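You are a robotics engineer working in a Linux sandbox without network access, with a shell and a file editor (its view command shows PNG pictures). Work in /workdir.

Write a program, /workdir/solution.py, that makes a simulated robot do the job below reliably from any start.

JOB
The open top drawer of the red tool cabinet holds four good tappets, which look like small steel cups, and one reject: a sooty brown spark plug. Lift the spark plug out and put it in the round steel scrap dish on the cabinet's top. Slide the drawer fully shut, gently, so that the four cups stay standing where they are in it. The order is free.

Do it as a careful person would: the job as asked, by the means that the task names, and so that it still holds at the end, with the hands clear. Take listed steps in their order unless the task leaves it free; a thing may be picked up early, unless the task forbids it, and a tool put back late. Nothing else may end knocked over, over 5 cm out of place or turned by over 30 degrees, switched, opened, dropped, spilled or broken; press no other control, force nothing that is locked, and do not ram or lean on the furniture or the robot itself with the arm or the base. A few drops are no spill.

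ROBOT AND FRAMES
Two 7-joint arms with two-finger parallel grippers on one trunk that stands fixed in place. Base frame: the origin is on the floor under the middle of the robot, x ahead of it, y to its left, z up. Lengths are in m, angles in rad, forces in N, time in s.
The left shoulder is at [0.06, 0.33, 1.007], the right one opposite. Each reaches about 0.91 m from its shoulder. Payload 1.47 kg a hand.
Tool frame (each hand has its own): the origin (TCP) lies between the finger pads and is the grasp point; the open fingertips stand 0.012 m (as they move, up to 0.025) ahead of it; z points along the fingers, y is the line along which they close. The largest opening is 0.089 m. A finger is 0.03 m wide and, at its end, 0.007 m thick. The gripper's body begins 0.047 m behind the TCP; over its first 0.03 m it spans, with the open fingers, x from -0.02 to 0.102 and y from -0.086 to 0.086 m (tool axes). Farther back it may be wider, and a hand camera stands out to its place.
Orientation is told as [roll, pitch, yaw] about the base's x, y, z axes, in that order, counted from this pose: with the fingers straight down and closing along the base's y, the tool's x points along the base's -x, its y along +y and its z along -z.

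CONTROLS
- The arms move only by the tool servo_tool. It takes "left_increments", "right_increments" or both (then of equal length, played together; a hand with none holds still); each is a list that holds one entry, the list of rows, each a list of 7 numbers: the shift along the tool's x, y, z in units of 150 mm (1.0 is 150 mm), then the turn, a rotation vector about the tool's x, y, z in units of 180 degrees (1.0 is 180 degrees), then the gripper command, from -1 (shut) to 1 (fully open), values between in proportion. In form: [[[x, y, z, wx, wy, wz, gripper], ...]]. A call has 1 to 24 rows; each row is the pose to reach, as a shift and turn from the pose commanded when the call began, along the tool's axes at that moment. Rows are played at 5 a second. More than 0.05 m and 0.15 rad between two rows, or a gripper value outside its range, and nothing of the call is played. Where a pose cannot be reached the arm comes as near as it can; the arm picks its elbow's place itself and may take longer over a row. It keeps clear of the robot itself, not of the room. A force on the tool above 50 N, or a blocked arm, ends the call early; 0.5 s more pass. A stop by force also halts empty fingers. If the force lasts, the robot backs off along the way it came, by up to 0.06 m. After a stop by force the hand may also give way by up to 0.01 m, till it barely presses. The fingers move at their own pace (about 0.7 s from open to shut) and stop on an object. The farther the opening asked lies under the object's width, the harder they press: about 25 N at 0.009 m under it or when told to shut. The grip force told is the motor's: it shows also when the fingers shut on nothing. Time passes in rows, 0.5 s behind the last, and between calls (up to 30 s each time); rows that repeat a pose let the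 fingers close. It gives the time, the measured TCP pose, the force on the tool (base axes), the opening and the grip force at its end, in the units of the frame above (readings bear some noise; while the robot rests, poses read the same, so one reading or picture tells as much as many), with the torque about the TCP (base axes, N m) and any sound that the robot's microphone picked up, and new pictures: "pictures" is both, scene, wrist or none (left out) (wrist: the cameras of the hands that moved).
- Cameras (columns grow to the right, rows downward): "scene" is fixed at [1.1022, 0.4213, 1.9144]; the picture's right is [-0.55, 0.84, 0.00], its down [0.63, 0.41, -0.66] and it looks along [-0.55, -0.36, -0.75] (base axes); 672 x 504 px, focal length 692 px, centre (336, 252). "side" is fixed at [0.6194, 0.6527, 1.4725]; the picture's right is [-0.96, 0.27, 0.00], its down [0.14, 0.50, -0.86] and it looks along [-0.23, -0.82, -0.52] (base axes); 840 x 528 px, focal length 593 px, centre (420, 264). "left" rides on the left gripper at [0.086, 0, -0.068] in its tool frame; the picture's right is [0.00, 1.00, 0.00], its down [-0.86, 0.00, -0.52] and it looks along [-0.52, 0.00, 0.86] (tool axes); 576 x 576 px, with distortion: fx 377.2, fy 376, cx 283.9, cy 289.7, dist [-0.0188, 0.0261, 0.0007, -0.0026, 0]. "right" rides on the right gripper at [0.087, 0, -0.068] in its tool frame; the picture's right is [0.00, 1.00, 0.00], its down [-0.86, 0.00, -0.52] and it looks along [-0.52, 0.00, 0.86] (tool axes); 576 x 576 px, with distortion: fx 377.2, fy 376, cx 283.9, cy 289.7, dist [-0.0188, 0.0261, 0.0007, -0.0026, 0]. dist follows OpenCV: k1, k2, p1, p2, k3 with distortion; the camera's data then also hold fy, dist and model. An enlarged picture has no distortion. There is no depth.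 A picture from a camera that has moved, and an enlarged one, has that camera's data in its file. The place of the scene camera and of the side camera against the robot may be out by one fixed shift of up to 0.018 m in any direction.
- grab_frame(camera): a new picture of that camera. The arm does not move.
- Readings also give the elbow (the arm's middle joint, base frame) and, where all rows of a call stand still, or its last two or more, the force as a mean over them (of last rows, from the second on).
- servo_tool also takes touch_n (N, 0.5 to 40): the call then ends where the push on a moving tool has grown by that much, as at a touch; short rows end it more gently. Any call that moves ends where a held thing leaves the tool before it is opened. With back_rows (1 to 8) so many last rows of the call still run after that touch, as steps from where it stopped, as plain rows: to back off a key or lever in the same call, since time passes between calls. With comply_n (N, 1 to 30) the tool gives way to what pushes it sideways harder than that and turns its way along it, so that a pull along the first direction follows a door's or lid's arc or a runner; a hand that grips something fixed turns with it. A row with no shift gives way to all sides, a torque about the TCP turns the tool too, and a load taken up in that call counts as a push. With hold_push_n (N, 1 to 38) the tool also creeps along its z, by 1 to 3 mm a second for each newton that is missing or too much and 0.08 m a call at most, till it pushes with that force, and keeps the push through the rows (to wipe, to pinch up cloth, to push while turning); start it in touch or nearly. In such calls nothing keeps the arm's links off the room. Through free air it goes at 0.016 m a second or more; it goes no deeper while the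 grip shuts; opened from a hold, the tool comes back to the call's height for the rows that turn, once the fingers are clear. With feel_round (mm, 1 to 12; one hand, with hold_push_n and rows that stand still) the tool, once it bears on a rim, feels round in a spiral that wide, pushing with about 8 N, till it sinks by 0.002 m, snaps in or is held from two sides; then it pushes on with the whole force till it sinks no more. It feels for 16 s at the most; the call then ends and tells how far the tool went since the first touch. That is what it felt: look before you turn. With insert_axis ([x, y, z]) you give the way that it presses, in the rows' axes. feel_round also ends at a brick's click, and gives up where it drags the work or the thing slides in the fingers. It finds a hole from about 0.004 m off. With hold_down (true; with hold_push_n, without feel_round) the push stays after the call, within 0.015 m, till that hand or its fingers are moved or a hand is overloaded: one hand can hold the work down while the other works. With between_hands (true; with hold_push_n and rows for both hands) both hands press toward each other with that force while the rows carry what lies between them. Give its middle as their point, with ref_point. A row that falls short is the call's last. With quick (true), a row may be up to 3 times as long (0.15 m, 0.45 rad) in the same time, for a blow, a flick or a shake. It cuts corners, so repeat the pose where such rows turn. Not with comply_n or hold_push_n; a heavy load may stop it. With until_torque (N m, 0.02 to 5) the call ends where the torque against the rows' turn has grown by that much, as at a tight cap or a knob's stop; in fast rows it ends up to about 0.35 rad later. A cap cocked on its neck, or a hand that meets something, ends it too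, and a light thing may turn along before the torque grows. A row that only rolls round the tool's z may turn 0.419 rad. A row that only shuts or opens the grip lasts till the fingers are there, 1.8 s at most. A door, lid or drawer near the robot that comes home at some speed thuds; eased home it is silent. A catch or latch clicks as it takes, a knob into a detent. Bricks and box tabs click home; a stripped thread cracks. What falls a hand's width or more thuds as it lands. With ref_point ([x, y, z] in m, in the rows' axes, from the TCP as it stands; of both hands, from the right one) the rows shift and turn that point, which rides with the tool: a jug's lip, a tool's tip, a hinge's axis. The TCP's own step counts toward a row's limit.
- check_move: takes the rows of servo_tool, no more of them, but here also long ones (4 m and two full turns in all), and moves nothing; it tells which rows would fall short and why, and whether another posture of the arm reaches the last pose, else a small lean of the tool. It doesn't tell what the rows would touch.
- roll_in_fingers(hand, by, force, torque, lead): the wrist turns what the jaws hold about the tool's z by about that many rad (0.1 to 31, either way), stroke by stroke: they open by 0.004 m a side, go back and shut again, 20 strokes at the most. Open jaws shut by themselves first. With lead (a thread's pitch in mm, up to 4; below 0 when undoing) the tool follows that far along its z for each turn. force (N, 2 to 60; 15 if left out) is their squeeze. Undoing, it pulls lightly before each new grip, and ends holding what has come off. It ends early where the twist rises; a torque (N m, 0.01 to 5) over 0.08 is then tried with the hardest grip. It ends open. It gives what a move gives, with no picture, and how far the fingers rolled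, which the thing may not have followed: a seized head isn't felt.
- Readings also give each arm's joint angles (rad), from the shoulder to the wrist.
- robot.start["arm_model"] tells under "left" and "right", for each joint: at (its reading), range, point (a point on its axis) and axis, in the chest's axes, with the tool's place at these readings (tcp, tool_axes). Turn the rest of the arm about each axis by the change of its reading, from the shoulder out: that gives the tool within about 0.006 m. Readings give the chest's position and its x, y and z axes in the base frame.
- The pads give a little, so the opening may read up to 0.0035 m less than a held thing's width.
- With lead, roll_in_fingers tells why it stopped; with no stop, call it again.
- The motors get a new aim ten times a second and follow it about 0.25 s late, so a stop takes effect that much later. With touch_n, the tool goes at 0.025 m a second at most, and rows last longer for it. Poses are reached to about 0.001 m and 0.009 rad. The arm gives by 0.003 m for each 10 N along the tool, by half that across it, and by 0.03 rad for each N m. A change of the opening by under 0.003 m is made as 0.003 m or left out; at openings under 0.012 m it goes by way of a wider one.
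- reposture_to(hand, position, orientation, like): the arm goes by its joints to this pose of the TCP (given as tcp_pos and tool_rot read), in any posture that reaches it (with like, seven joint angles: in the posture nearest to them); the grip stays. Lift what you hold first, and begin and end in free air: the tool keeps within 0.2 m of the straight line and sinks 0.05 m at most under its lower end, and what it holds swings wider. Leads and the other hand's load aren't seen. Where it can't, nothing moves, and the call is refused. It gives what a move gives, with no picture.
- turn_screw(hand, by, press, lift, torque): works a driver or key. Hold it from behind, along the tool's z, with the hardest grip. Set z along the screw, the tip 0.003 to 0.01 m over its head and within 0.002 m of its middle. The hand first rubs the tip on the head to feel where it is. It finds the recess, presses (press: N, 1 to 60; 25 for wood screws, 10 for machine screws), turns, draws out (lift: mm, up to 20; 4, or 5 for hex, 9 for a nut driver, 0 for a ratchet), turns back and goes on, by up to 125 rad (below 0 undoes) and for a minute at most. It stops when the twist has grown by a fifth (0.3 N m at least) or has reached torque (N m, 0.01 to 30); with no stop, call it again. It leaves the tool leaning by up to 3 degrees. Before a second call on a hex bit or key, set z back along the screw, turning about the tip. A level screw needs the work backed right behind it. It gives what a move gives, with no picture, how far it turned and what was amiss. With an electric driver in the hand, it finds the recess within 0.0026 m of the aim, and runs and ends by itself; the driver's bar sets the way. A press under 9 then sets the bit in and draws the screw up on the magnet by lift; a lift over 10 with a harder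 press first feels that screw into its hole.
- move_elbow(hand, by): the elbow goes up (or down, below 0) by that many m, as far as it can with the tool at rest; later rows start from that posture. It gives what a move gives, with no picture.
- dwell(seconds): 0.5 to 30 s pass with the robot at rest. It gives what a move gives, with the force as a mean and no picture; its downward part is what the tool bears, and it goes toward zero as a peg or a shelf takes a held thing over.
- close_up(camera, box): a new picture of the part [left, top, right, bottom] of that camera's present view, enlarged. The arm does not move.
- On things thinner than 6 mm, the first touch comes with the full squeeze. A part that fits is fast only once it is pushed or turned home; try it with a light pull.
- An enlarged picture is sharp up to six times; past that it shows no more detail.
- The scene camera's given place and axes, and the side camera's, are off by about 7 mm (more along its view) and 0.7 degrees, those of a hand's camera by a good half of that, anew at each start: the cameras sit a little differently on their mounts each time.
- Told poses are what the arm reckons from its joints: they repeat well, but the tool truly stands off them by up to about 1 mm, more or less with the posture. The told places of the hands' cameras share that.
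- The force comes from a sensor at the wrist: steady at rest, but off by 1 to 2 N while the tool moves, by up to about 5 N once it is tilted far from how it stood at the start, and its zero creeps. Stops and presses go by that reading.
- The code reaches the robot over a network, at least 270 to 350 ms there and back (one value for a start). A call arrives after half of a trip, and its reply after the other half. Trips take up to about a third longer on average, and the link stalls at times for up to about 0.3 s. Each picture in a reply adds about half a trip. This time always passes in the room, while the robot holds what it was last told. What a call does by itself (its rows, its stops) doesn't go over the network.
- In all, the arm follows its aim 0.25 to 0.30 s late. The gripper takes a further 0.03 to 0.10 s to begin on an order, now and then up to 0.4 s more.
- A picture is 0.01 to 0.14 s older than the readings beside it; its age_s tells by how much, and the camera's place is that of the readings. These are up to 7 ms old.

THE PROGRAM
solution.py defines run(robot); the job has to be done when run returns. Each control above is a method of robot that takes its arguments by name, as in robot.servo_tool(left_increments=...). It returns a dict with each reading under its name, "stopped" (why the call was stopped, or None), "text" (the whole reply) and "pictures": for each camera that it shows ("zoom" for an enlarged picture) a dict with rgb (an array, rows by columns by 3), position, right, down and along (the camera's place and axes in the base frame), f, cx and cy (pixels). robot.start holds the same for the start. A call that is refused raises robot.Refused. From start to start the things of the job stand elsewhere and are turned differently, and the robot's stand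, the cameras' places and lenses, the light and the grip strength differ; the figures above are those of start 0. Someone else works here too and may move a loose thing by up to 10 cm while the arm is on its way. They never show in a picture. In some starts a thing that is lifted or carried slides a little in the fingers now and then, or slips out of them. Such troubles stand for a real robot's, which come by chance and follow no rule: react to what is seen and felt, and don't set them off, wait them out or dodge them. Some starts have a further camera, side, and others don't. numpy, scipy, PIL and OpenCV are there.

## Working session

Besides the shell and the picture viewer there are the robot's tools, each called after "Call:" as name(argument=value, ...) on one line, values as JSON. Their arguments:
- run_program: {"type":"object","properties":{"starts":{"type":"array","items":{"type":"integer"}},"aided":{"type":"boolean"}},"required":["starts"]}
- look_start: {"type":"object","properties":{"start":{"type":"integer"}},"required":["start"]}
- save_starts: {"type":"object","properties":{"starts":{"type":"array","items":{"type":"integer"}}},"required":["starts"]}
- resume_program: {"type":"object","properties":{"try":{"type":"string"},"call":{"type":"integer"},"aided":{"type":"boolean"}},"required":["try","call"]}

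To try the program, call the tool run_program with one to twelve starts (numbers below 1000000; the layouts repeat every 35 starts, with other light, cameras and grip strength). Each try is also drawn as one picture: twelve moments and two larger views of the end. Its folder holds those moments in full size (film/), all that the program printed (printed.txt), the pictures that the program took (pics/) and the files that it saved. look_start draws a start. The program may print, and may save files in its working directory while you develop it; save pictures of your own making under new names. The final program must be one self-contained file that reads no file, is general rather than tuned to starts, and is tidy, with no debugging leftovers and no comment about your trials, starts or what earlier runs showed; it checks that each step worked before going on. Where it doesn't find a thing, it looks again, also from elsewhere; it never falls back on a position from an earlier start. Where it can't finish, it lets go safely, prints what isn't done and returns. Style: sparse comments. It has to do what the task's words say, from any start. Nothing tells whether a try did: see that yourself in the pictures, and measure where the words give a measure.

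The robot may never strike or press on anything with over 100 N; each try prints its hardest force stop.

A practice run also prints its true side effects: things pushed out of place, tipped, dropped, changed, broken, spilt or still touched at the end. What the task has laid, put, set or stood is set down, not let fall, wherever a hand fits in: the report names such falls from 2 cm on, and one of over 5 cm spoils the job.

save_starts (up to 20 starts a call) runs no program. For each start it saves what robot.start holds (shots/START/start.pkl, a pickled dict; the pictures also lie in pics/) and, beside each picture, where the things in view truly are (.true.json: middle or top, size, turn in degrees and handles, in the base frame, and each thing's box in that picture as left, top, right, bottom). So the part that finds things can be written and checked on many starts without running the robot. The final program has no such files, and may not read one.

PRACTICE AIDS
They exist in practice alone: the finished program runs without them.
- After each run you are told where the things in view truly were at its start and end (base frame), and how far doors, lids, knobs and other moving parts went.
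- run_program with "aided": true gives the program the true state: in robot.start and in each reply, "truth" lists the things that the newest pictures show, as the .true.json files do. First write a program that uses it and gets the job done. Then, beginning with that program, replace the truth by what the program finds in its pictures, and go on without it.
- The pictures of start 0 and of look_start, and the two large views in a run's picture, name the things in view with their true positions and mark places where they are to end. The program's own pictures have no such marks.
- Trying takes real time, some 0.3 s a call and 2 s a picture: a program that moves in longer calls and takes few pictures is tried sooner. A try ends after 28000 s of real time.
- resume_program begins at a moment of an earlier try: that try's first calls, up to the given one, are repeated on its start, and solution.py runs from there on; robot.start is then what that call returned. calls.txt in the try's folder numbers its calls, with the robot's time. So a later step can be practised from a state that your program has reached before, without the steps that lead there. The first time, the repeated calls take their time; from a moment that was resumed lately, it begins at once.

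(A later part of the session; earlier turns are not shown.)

Call:
run_program(starts=[780431,609928,490501,891516,360377,534091,671652,519823,414810,343884,285025])

```text
start 780431: the program ran to its end; ended at 135 s after 67 calls; force stops 0; side effects: none; picture: runs/022_start780431/film.png
truly, at the start (base frame, m): sooty spark plug middle [0.551, 0.085, 0.848], turned -135.0 degrees; steel parts dish middle [0.708, -0.228, 0.981], turned 72.0 degrees; top tool cabinet drawer middle [0.598, 0.18, 0.863], slid to 0.22 (shut 0.0, open 0.375); bucket tappet middle [0.452, 0.043, 0.85], turned -135.0 degrees
truly, at the end (base frame, m): sooty spark plug middle [0.701, -0.232, 0.987], turned -138.0 degrees; steel parts dish middle [0.708, -0.228, 0.981], turned 72.0 degrees; top tool cabinet drawer middle [0.753, 0.025, 0.863], slid to -0.0 (shut 0.0, open 0.375)
truly, parts that move: top tool cabinet drawer slides from 0 (shut) to 375 (open) mm: 220 at the start, -0 to 220 on the way, -0 at the end; second tool cabinet drawer slides from 0 (shut) to 375 (open) mm: 0 at the start, 0 to 0 on the way, 0 at the end; third tool cabinet drawer slides from 0 (shut) to 375 (open) mm: 0 at the start, 0 to 0 on the way, 0 at the end; fourth tool cabinet drawer slides from 0 (shut) to 375 (open) mm: 0 at the start, 0 to 0 on the way, 0 at the end

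start 609928: the program ran to its end; ended at 137 s after 70 calls; force stops 0; side effects: none; picture: runs/022_start609928/film.png
truly, at the start (base frame, m): sooty spark plug middle [0.587, 0.05, 0.848], turned -135.0 degrees; steel parts dish middle [0.703, -0.294, 0.981], turned -74.0 degrees; top tool cabinet drawer middle [0.633, 0.145, 0.863], slid to 0.22 (shut 0.0, open 0.375); bucket tappet middle [0.487, 0.008, 0.85], turned -135.0 degrees
truly, at the end (base frame, m): sooty spark plug middle [0.703, -0.296, 0.985], turned -121.0 degrees; steel parts dish middle [0.703, -0.294, 0.981], turned -74.0 degrees; top tool cabinet drawer middle [0.789, -0.011, 0.863], slid to -0.0 (shut 0.0, open 0.375)
truly, parts that move: top tool cabinet drawer slides from 0 (shut) to 375 (open) mm: 220 at the start, -0 to 220 on the way, -0 at the end; second tool cabinet drawer slides from 0 (shut) to 375 (open) mm: 0 at the start, 0 to 0 on the way, 0 at the end

start 490501: the program ran to its end; ended at 136 s after 72 calls; force stops 0; side effects: none; picture: runs/022_start490501/film.png
truly, at the start (base frame, m): sooty spark plug middle [0.587, 0.05, 0.848], turned -135.0 degrees; steel parts dish middle [0.618, -0.201, 0.981], turned -95.0 degrees; top tool cabinet drawer middle [0.633, 0.145, 0.863], slid to 0.22 (shut 0.0, open 0.375); rusty washer middle [0.596, -0.201, 0.975], turned 25.0 degrees; rusty nut middle [0.619, -0.179, 0.978], turned -15.0 degrees; rusty nut middle [0.616, -0.223, 0.978], turned -95.0 degrees; rusty washer middle [0.64, -0.202, 0.975], turned -55.0 degrees; bucket tappet middle [0.487, 0.008, 0.85], turned -135.0 degrees
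truly, at the end (base frame, m): sooty spark plug middle [0.602, -0.199, 0.986], turned -122.0 degrees; steel parts dish middle [0.618, -0.201, 0.981], turned -95.0 degrees; top tool cabinet drawer middle [0.789, -0.011, 0.863], slid to -0.0 (shut 0.0, open 0.375); rusty nut middle [0.616, -0.223, 0.978], turned -95.0 degrees
truly, parts that move: top tool cabinet drawer slides from 0 (shut) to 375 (open) mm: 220 at the start, -0 to 220 on the way, -0 at the end; second tool cabinet drawer slides from 0 (shut) to 375 (open) mm: 0 at the start, 0 to 0 on the way, 0 at the end

start 891516: the program ran to its end; ended at 134 s after 71 calls; force stops 0; side effects: none; picture: runs/022_start891516/film.png
truly, at the start (base frame, m): sooty spark plug middle [0.587, 0.05, 0.848], turned -135.0 degrees; steel parts dish middle [0.669, -0.226, 0.981], turned -136.0 degrees; top tool cabinet drawer middle [0.633, 0.145, 0.863], slid to 0.22 (shut 0.0, open 0.375)
truly, at the end (base frame, m): sooty spark plug middle [0.66, -0.211, 0.986], turned -139.0 degrees; steel parts dish middle [0.669, -0.226, 0.981], turned -136.0 degrees; top tool cabinet drawer middle [0.789, -0.011, 0.863], slid to -0.0 (shut 0.0, open 0.375)
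truly, parts that move: top tool cabinet drawer slides from 0 (shut) to 375 (open) mm: 220 at the start, -0 to 220 on the way, -0 at the end; second tool cabinet drawer slides from 0 (shut) to 375 (open) mm: 0 at the start, 0 to 0 on the way, 0 at the end

start 360377: the program ran to its end; ended at 139 s after 70 calls; force stops 0; side effects: none; picture: runs/022_start360377/film.png
truly, at the start (base frame, m): sooty spark plug middle [0.622, 0.085, 0.848], turned -135.0 degrees; steel parts dish middle [0.647, -0.138, 0.981], turned -82.0 degrees; top tool cabinet drawer middle [0.669, 0.18, 0.863], slid to 0.22 (shut 0.0, open 0.375); rusty washer middle [0.626, -0.143, 0.975], turned 38.0 degrees; rusty nut middle [0.643, -0.116, 0.978], turned -2.0 degrees; rusty nut middle [0.65, -0.16, 0.978], turned -82.0 degrees; rusty washer middle [0.669, -0.134, 0.975], turned -42.0 degrees; bucket tappet middle [0.523, 0.043, 0.85], turned -135.0 degrees
truly, at the end (base frame, m): sooty spark plug middle [0.644, -0.134, 0.985], turned -108.0 degrees; steel parts dish middle [0.647, -0.138, 0.981], turned -82.0 degrees; top tool cabinet drawer middle [0.824, 0.025, 0.863], slid to -0.0 (shut 0.0, open 0.375)
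truly, parts that move: top tool cabinet drawer slides from 0 (shut) to 375 (open) mm: 220 at the start, -0 to 220 on the way, -0 at the end; second tool cabinet drawer slides from 0 (shut) to 375 (open) mm: 0 at the start, 0 to 0 on the way, 0 at the end

start 534091: the program ran to its end; ended at 137 s after 69 calls; force stops 0; side effects: none; picture: runs/022_start534091/film.png
truly, at the start (base frame, m): sooty spark plug middle [0.551, 0.085, 0.848], turned -135.0 degrees; steel parts dish middle [0.721, -0.106, 0.981], turned -111.0 degrees; top tool cabinet drawer middle [0.598, 0.18, 0.863], slid to 0.22 (shut 0.0, open 0.375)
truly, at the end (base frame, m): sooty spark plug middle [0.709, -0.11, 0.987], turned -152.0 degrees; steel parts dish middle [0.721, -0.106, 0.981], turned -111.0 degrees; top tool cabinet drawer middle [0.753, 0.024, 0.863], slid to -0.0 (shut 0.0, open 0.375)
truly, parts that move: top tool cabinet drawer slides from 0 (shut) to 375 (open) mm: 220 at the start, -0 to 220 on the way, -0 at the end; second tool cabinet drawer slides from 0 (shut) to 375 (open) mm: 0 at the start, 0 to 0 on the way, 0 at the end

start 671652: the program ran to its end; ended at 132 s after 66 calls; force stops 0; side effects: none; picture: runs/022_start671652/film.png
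truly, at the start (base frame, m): sooty spark plug middle [0.45, -0.38, 0.848], turned 180.0 degrees; steel parts dish middle [0.324, -0.716, 0.981], turned 62.0 degrees; top tool cabinet drawer middle [0.55, -0.346, 0.863], slid to 0.22 (shut 0.0, open 0.375); bucket tappet middle [0.35, -0.339, 0.85], turned 180.0 degrees; rusty nut middle [0.334, -0.697, 0.978], turned 62.0 degrees; rusty washer middle [0.304, -0.706, 0.975], turned 102.0 degrees
truly, at the end (base frame, m): sooty spark plug middle [0.326, -0.717, 0.984], turned 72.0 degrees; steel parts dish middle [0.324, -0.716, 0.981], turned 62.0 degrees; top tool cabinet drawer middle [0.55, -0.566, 0.863], slid to -0.0 (shut 0.0, open 0.375); rusty nut middle [0.334, -0.696, 0.978], turned 62.0 degrees; rusty washer middle [0.304, -0.705, 0.975], turned 102.0 degrees; rusty washer middle [0.344, -0.725, 0.975], turned -178.0 degrees; rusty nut middle [0.315, -0.736, 0.978], turned 142.0 degrees; bucket tappet middle [0.35, -0.56, 0.85], turned 180.0 degrees; bucket tappet middle [0.55, -0.56, 0.85], turned 180.0 degrees
truly, parts that move: top tool cabinet drawer slides from 0 (shut) to 375 (open) mm: 220 at the start, -0 to 220 on the way, -0 at the end; second tool cabinet drawer slides from 0 (shut) to 375 (open) mm: 0 at the start, 0 to 0 on the way, 0 at the end; third tool cabinet drawer slides from 0 (shut) to 375 (open) mm: 0 at the start, 0 to 0 on the way, 0 at the end; fourth tool cabinet drawer slides from 0 (shut) to 375 (open) mm: 0 at the start, 0 to 0 on the way, 0 at the end

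start 519823: the program ran to its end; ended at 139 s after 71 calls; force stops 0; side effects: none; picture: runs/022_start519823/film.png
truly, at the start (base frame, m): sooty spark plug middle [0.622, 0.085, 0.848], turned -135.0 degrees; steel parts dish middle [0.725, -0.16, 0.981], turned 152.0 degrees; top tool cabinet drawer middle [0.669, 0.18, 0.863], slid to 0.22 (shut 0.0, open 0.375); bucket tappet middle [0.523, 0.043, 0.85], turned -135.0 degrees; rusty nut middle [0.705, -0.15, 0.978], turned 152.0 degrees; rusty washer middle [0.715, -0.18, 0.975], turned -168.0 degrees; rusty washer middle [0.733, -0.14, 0.975], turned -88.0 degrees; rusty nut middle [0.745, -0.17, 0.978], turned -128.0 degrees
truly, at the end (base frame, m): sooty spark plug middle [0.727, -0.177, 0.986], turned -107.0 degrees; steel parts dish middle [0.725, -0.16, 0.981], turned 152.0 degrees; top tool cabinet drawer middle [0.824, 0.025, 0.863], slid to -0.0 (shut 0.0, open 0.375)
truly, parts that move: top tool cabinet drawer slides from 0 (shut) to 375 (open) mm: 220 at the start, -0 to 220 on the way, -0 at the end; second tool cabinet drawer slides from 0 (shut) to 375 (open) mm: 0 at the start, 0 to 0 on the way, 0 at the end

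start 414810: the program ran to its end; ended at 136 s after 71 calls; force stops 0; side effects: none; picture: runs/022_start414810/film.png
truly, at the start (base frame, m): sooty spark plug middle [0.551, 0.085, 0.848], turned -135.0 degrees; steel parts dish middle [0.7, -0.055, 0.981], turned -63.0 degrees; top tool cabinet drawer middle [0.598, 0.18, 0.863], slid to 0.22 (shut 0.0, open 0.375)
truly, at the end (base frame, m): sooty spark plug middle [0.691, -0.054, 0.986], turned -97.0 degrees; steel parts dish middle [0.7, -0.055, 0.981], turned -63.0 degrees; top tool cabinet drawer middle [0.753, 0.024, 0.863], slid to -0.0 (shut 0.0, open 0.375)
truly, parts that move: top tool cabinet drawer slides from 0 (shut) to 375 (open) mm: 220 at the start, -0 to 220 on the way, -0 at the end; second tool cabinet drawer slides from 0 (shut) to 375 (open) mm: 0 at the start, 0 to 0 on the way, 0 at the end

start 343884: the program ran to its end; ended at 151 s after 76 calls; force stops 0; side effects: none; picture: runs/022_start343884/film.png
truly, at the start (base frame, m): sooty spark plug middle [0.657, 0.121, 0.848], turned -135.0 degrees; steel parts dish middle [0.86, -0.174, 0.981], turned 139.0 degrees; top tool cabinet drawer middle [0.704, 0.215, 0.863], slid to 0.22 (shut 0.0, open 0.375)
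truly, at the end (base frame, m): sooty spark plug middle [0.863, -0.173, 0.984], turned -172.0 degrees; steel parts dish middle [0.86, -0.174, 0.981], turned 139.0 degrees; top tool cabinet drawer middle [0.859, 0.06, 0.863], slid to -0.0 (shut 0.0, open 0.375)
truly, parts that move: top tool cabinet drawer slides from 0 (shut) to 375 (open) mm: 220 at the start, -0 to 220 on the way, -0 at the end; second tool cabinet drawer slides from 0 (shut) to 375 (open) mm: 0 at the start, 0 to 0 on the way, 0 at the end; third tool cabinet drawer slides from 0 (shut) to 375 (open) mm: 0 at the start, 0 to 0 on the way, 0 at the end; fourth tool cabinet drawer slides from 0 (shut) to 375 (open) mm: 0 at the start, 0 to 0 on the way, 0 at the end

start 285025: the program ran to its end; ended at 137 s after 69 calls; force stops 0; side effects: none; picture: runs/022_start285025/film.png
truly, at the start (base frame, m): sooty spark plug middle [0.587, 0.05, 0.848], turned -135.0 degrees; steel parts dish middle [0.615, -0.174, 0.981], turned -11.0 degrees; top tool cabinet drawer middle [0.633, 0.145, 0.863], slid to 0.22 (shut 0.0, open 0.375); rusty nut middle [0.593, -0.171, 0.978], turned 69.0 degrees; rusty washer middle [0.619, -0.152, 0.975], turned 29.0 degrees; rusty washer middle [0.613, -0.196, 0.975], turned 109.0 degrees; rusty nut middle [0.637, -0.178, 0.978], turned -11.0 degrees
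truly, at the end (base frame, m): sooty spark plug middle [0.622, -0.159, 0.986], turned 167.0 degrees; steel parts dish middle [0.615, -0.174, 0.981], turned -11.0 degrees; top tool cabinet drawer middle [0.789, -0.011, 0.863], slid to -0.0 (shut 0.0, open 0.375)
truly, parts that move: top tool cabinet drawer slides from 0 (shut) to 375 (open) mm: 220 at the start, -0 to 220 on the way, -0 at the end; second tool cabinet drawer slides from 0 (shut) to 375 (open) mm: 0 at the start, 0 to 0 on the way, 0 at the end; third tool cabinet drawer slides from 0 (shut) to 375 (open) mm: 0 at the start, 0 to 0 on the way, 0 at the end; fourth tool cabinet drawer slides from 0 (shut) to 375 (open) mm: 0 at the start, 0 to 0 on the way, 0 at the end
```

```bash
cd /workdir && md5sum solution.py runs/022_start285025/solution.py && wc -c runs/02[012]_*/printed.txt | tail -1; grep -H . runs/02[012]_*/printed.txt | head; ls runs/022_start343884/film
```

```text
c94129682fa7d0e2ac107959238d0174  solution.py
c94129682fa7d0e2ac107959238d0174  runs/022_start285025/solution.py
0 total
00_0s.png
01_9s.png
02_21s.png
03_36s.png
04_52s.png
05_65s.png
06_79s.png
07_95s.png
08_107s.png
09_123s.png
10_140s.png
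11_151s.png
```

View /workdir/runs/022_start343884/film.png

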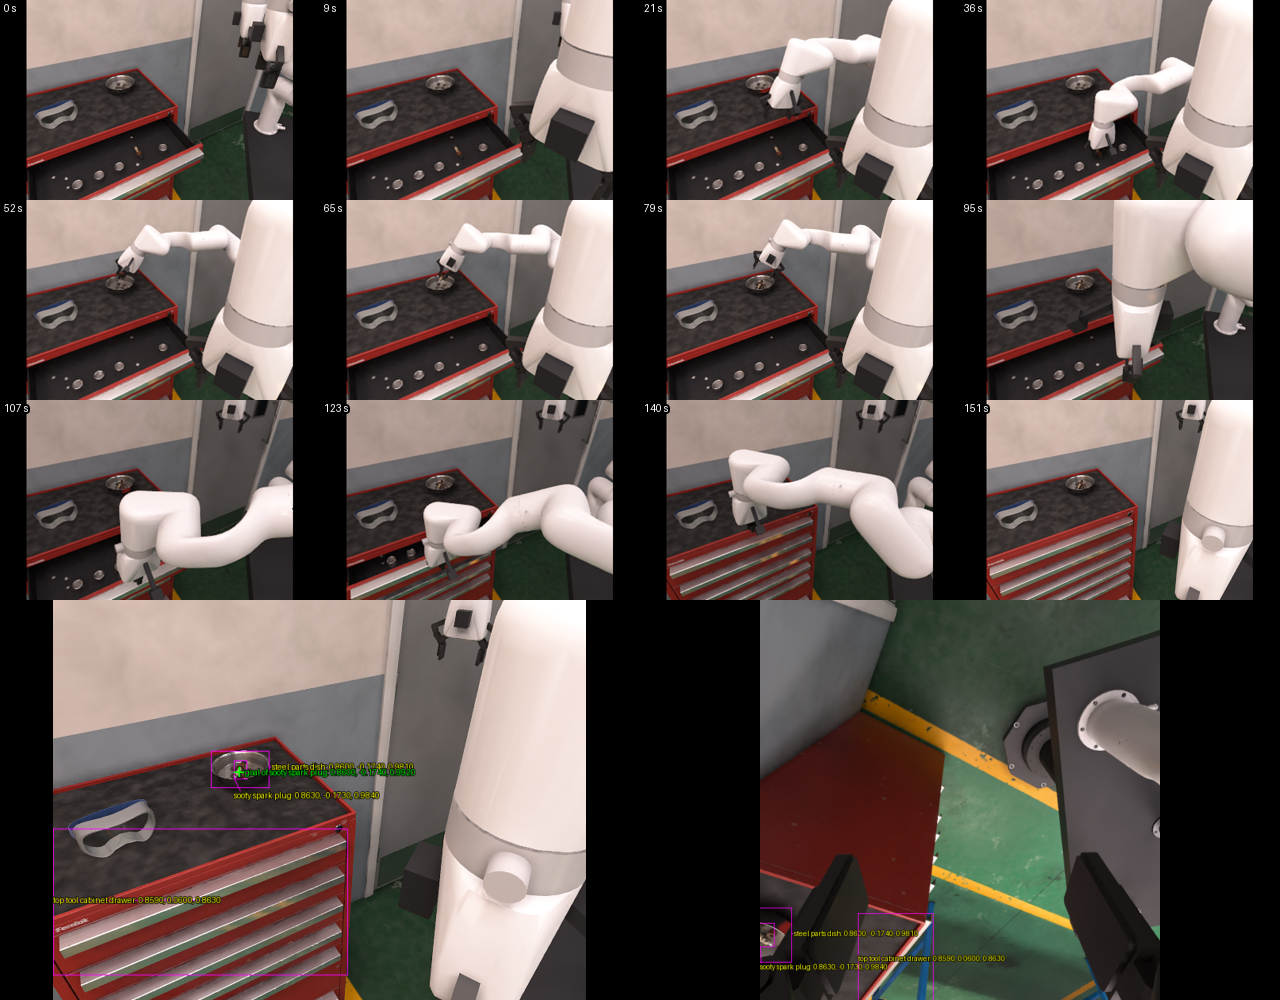

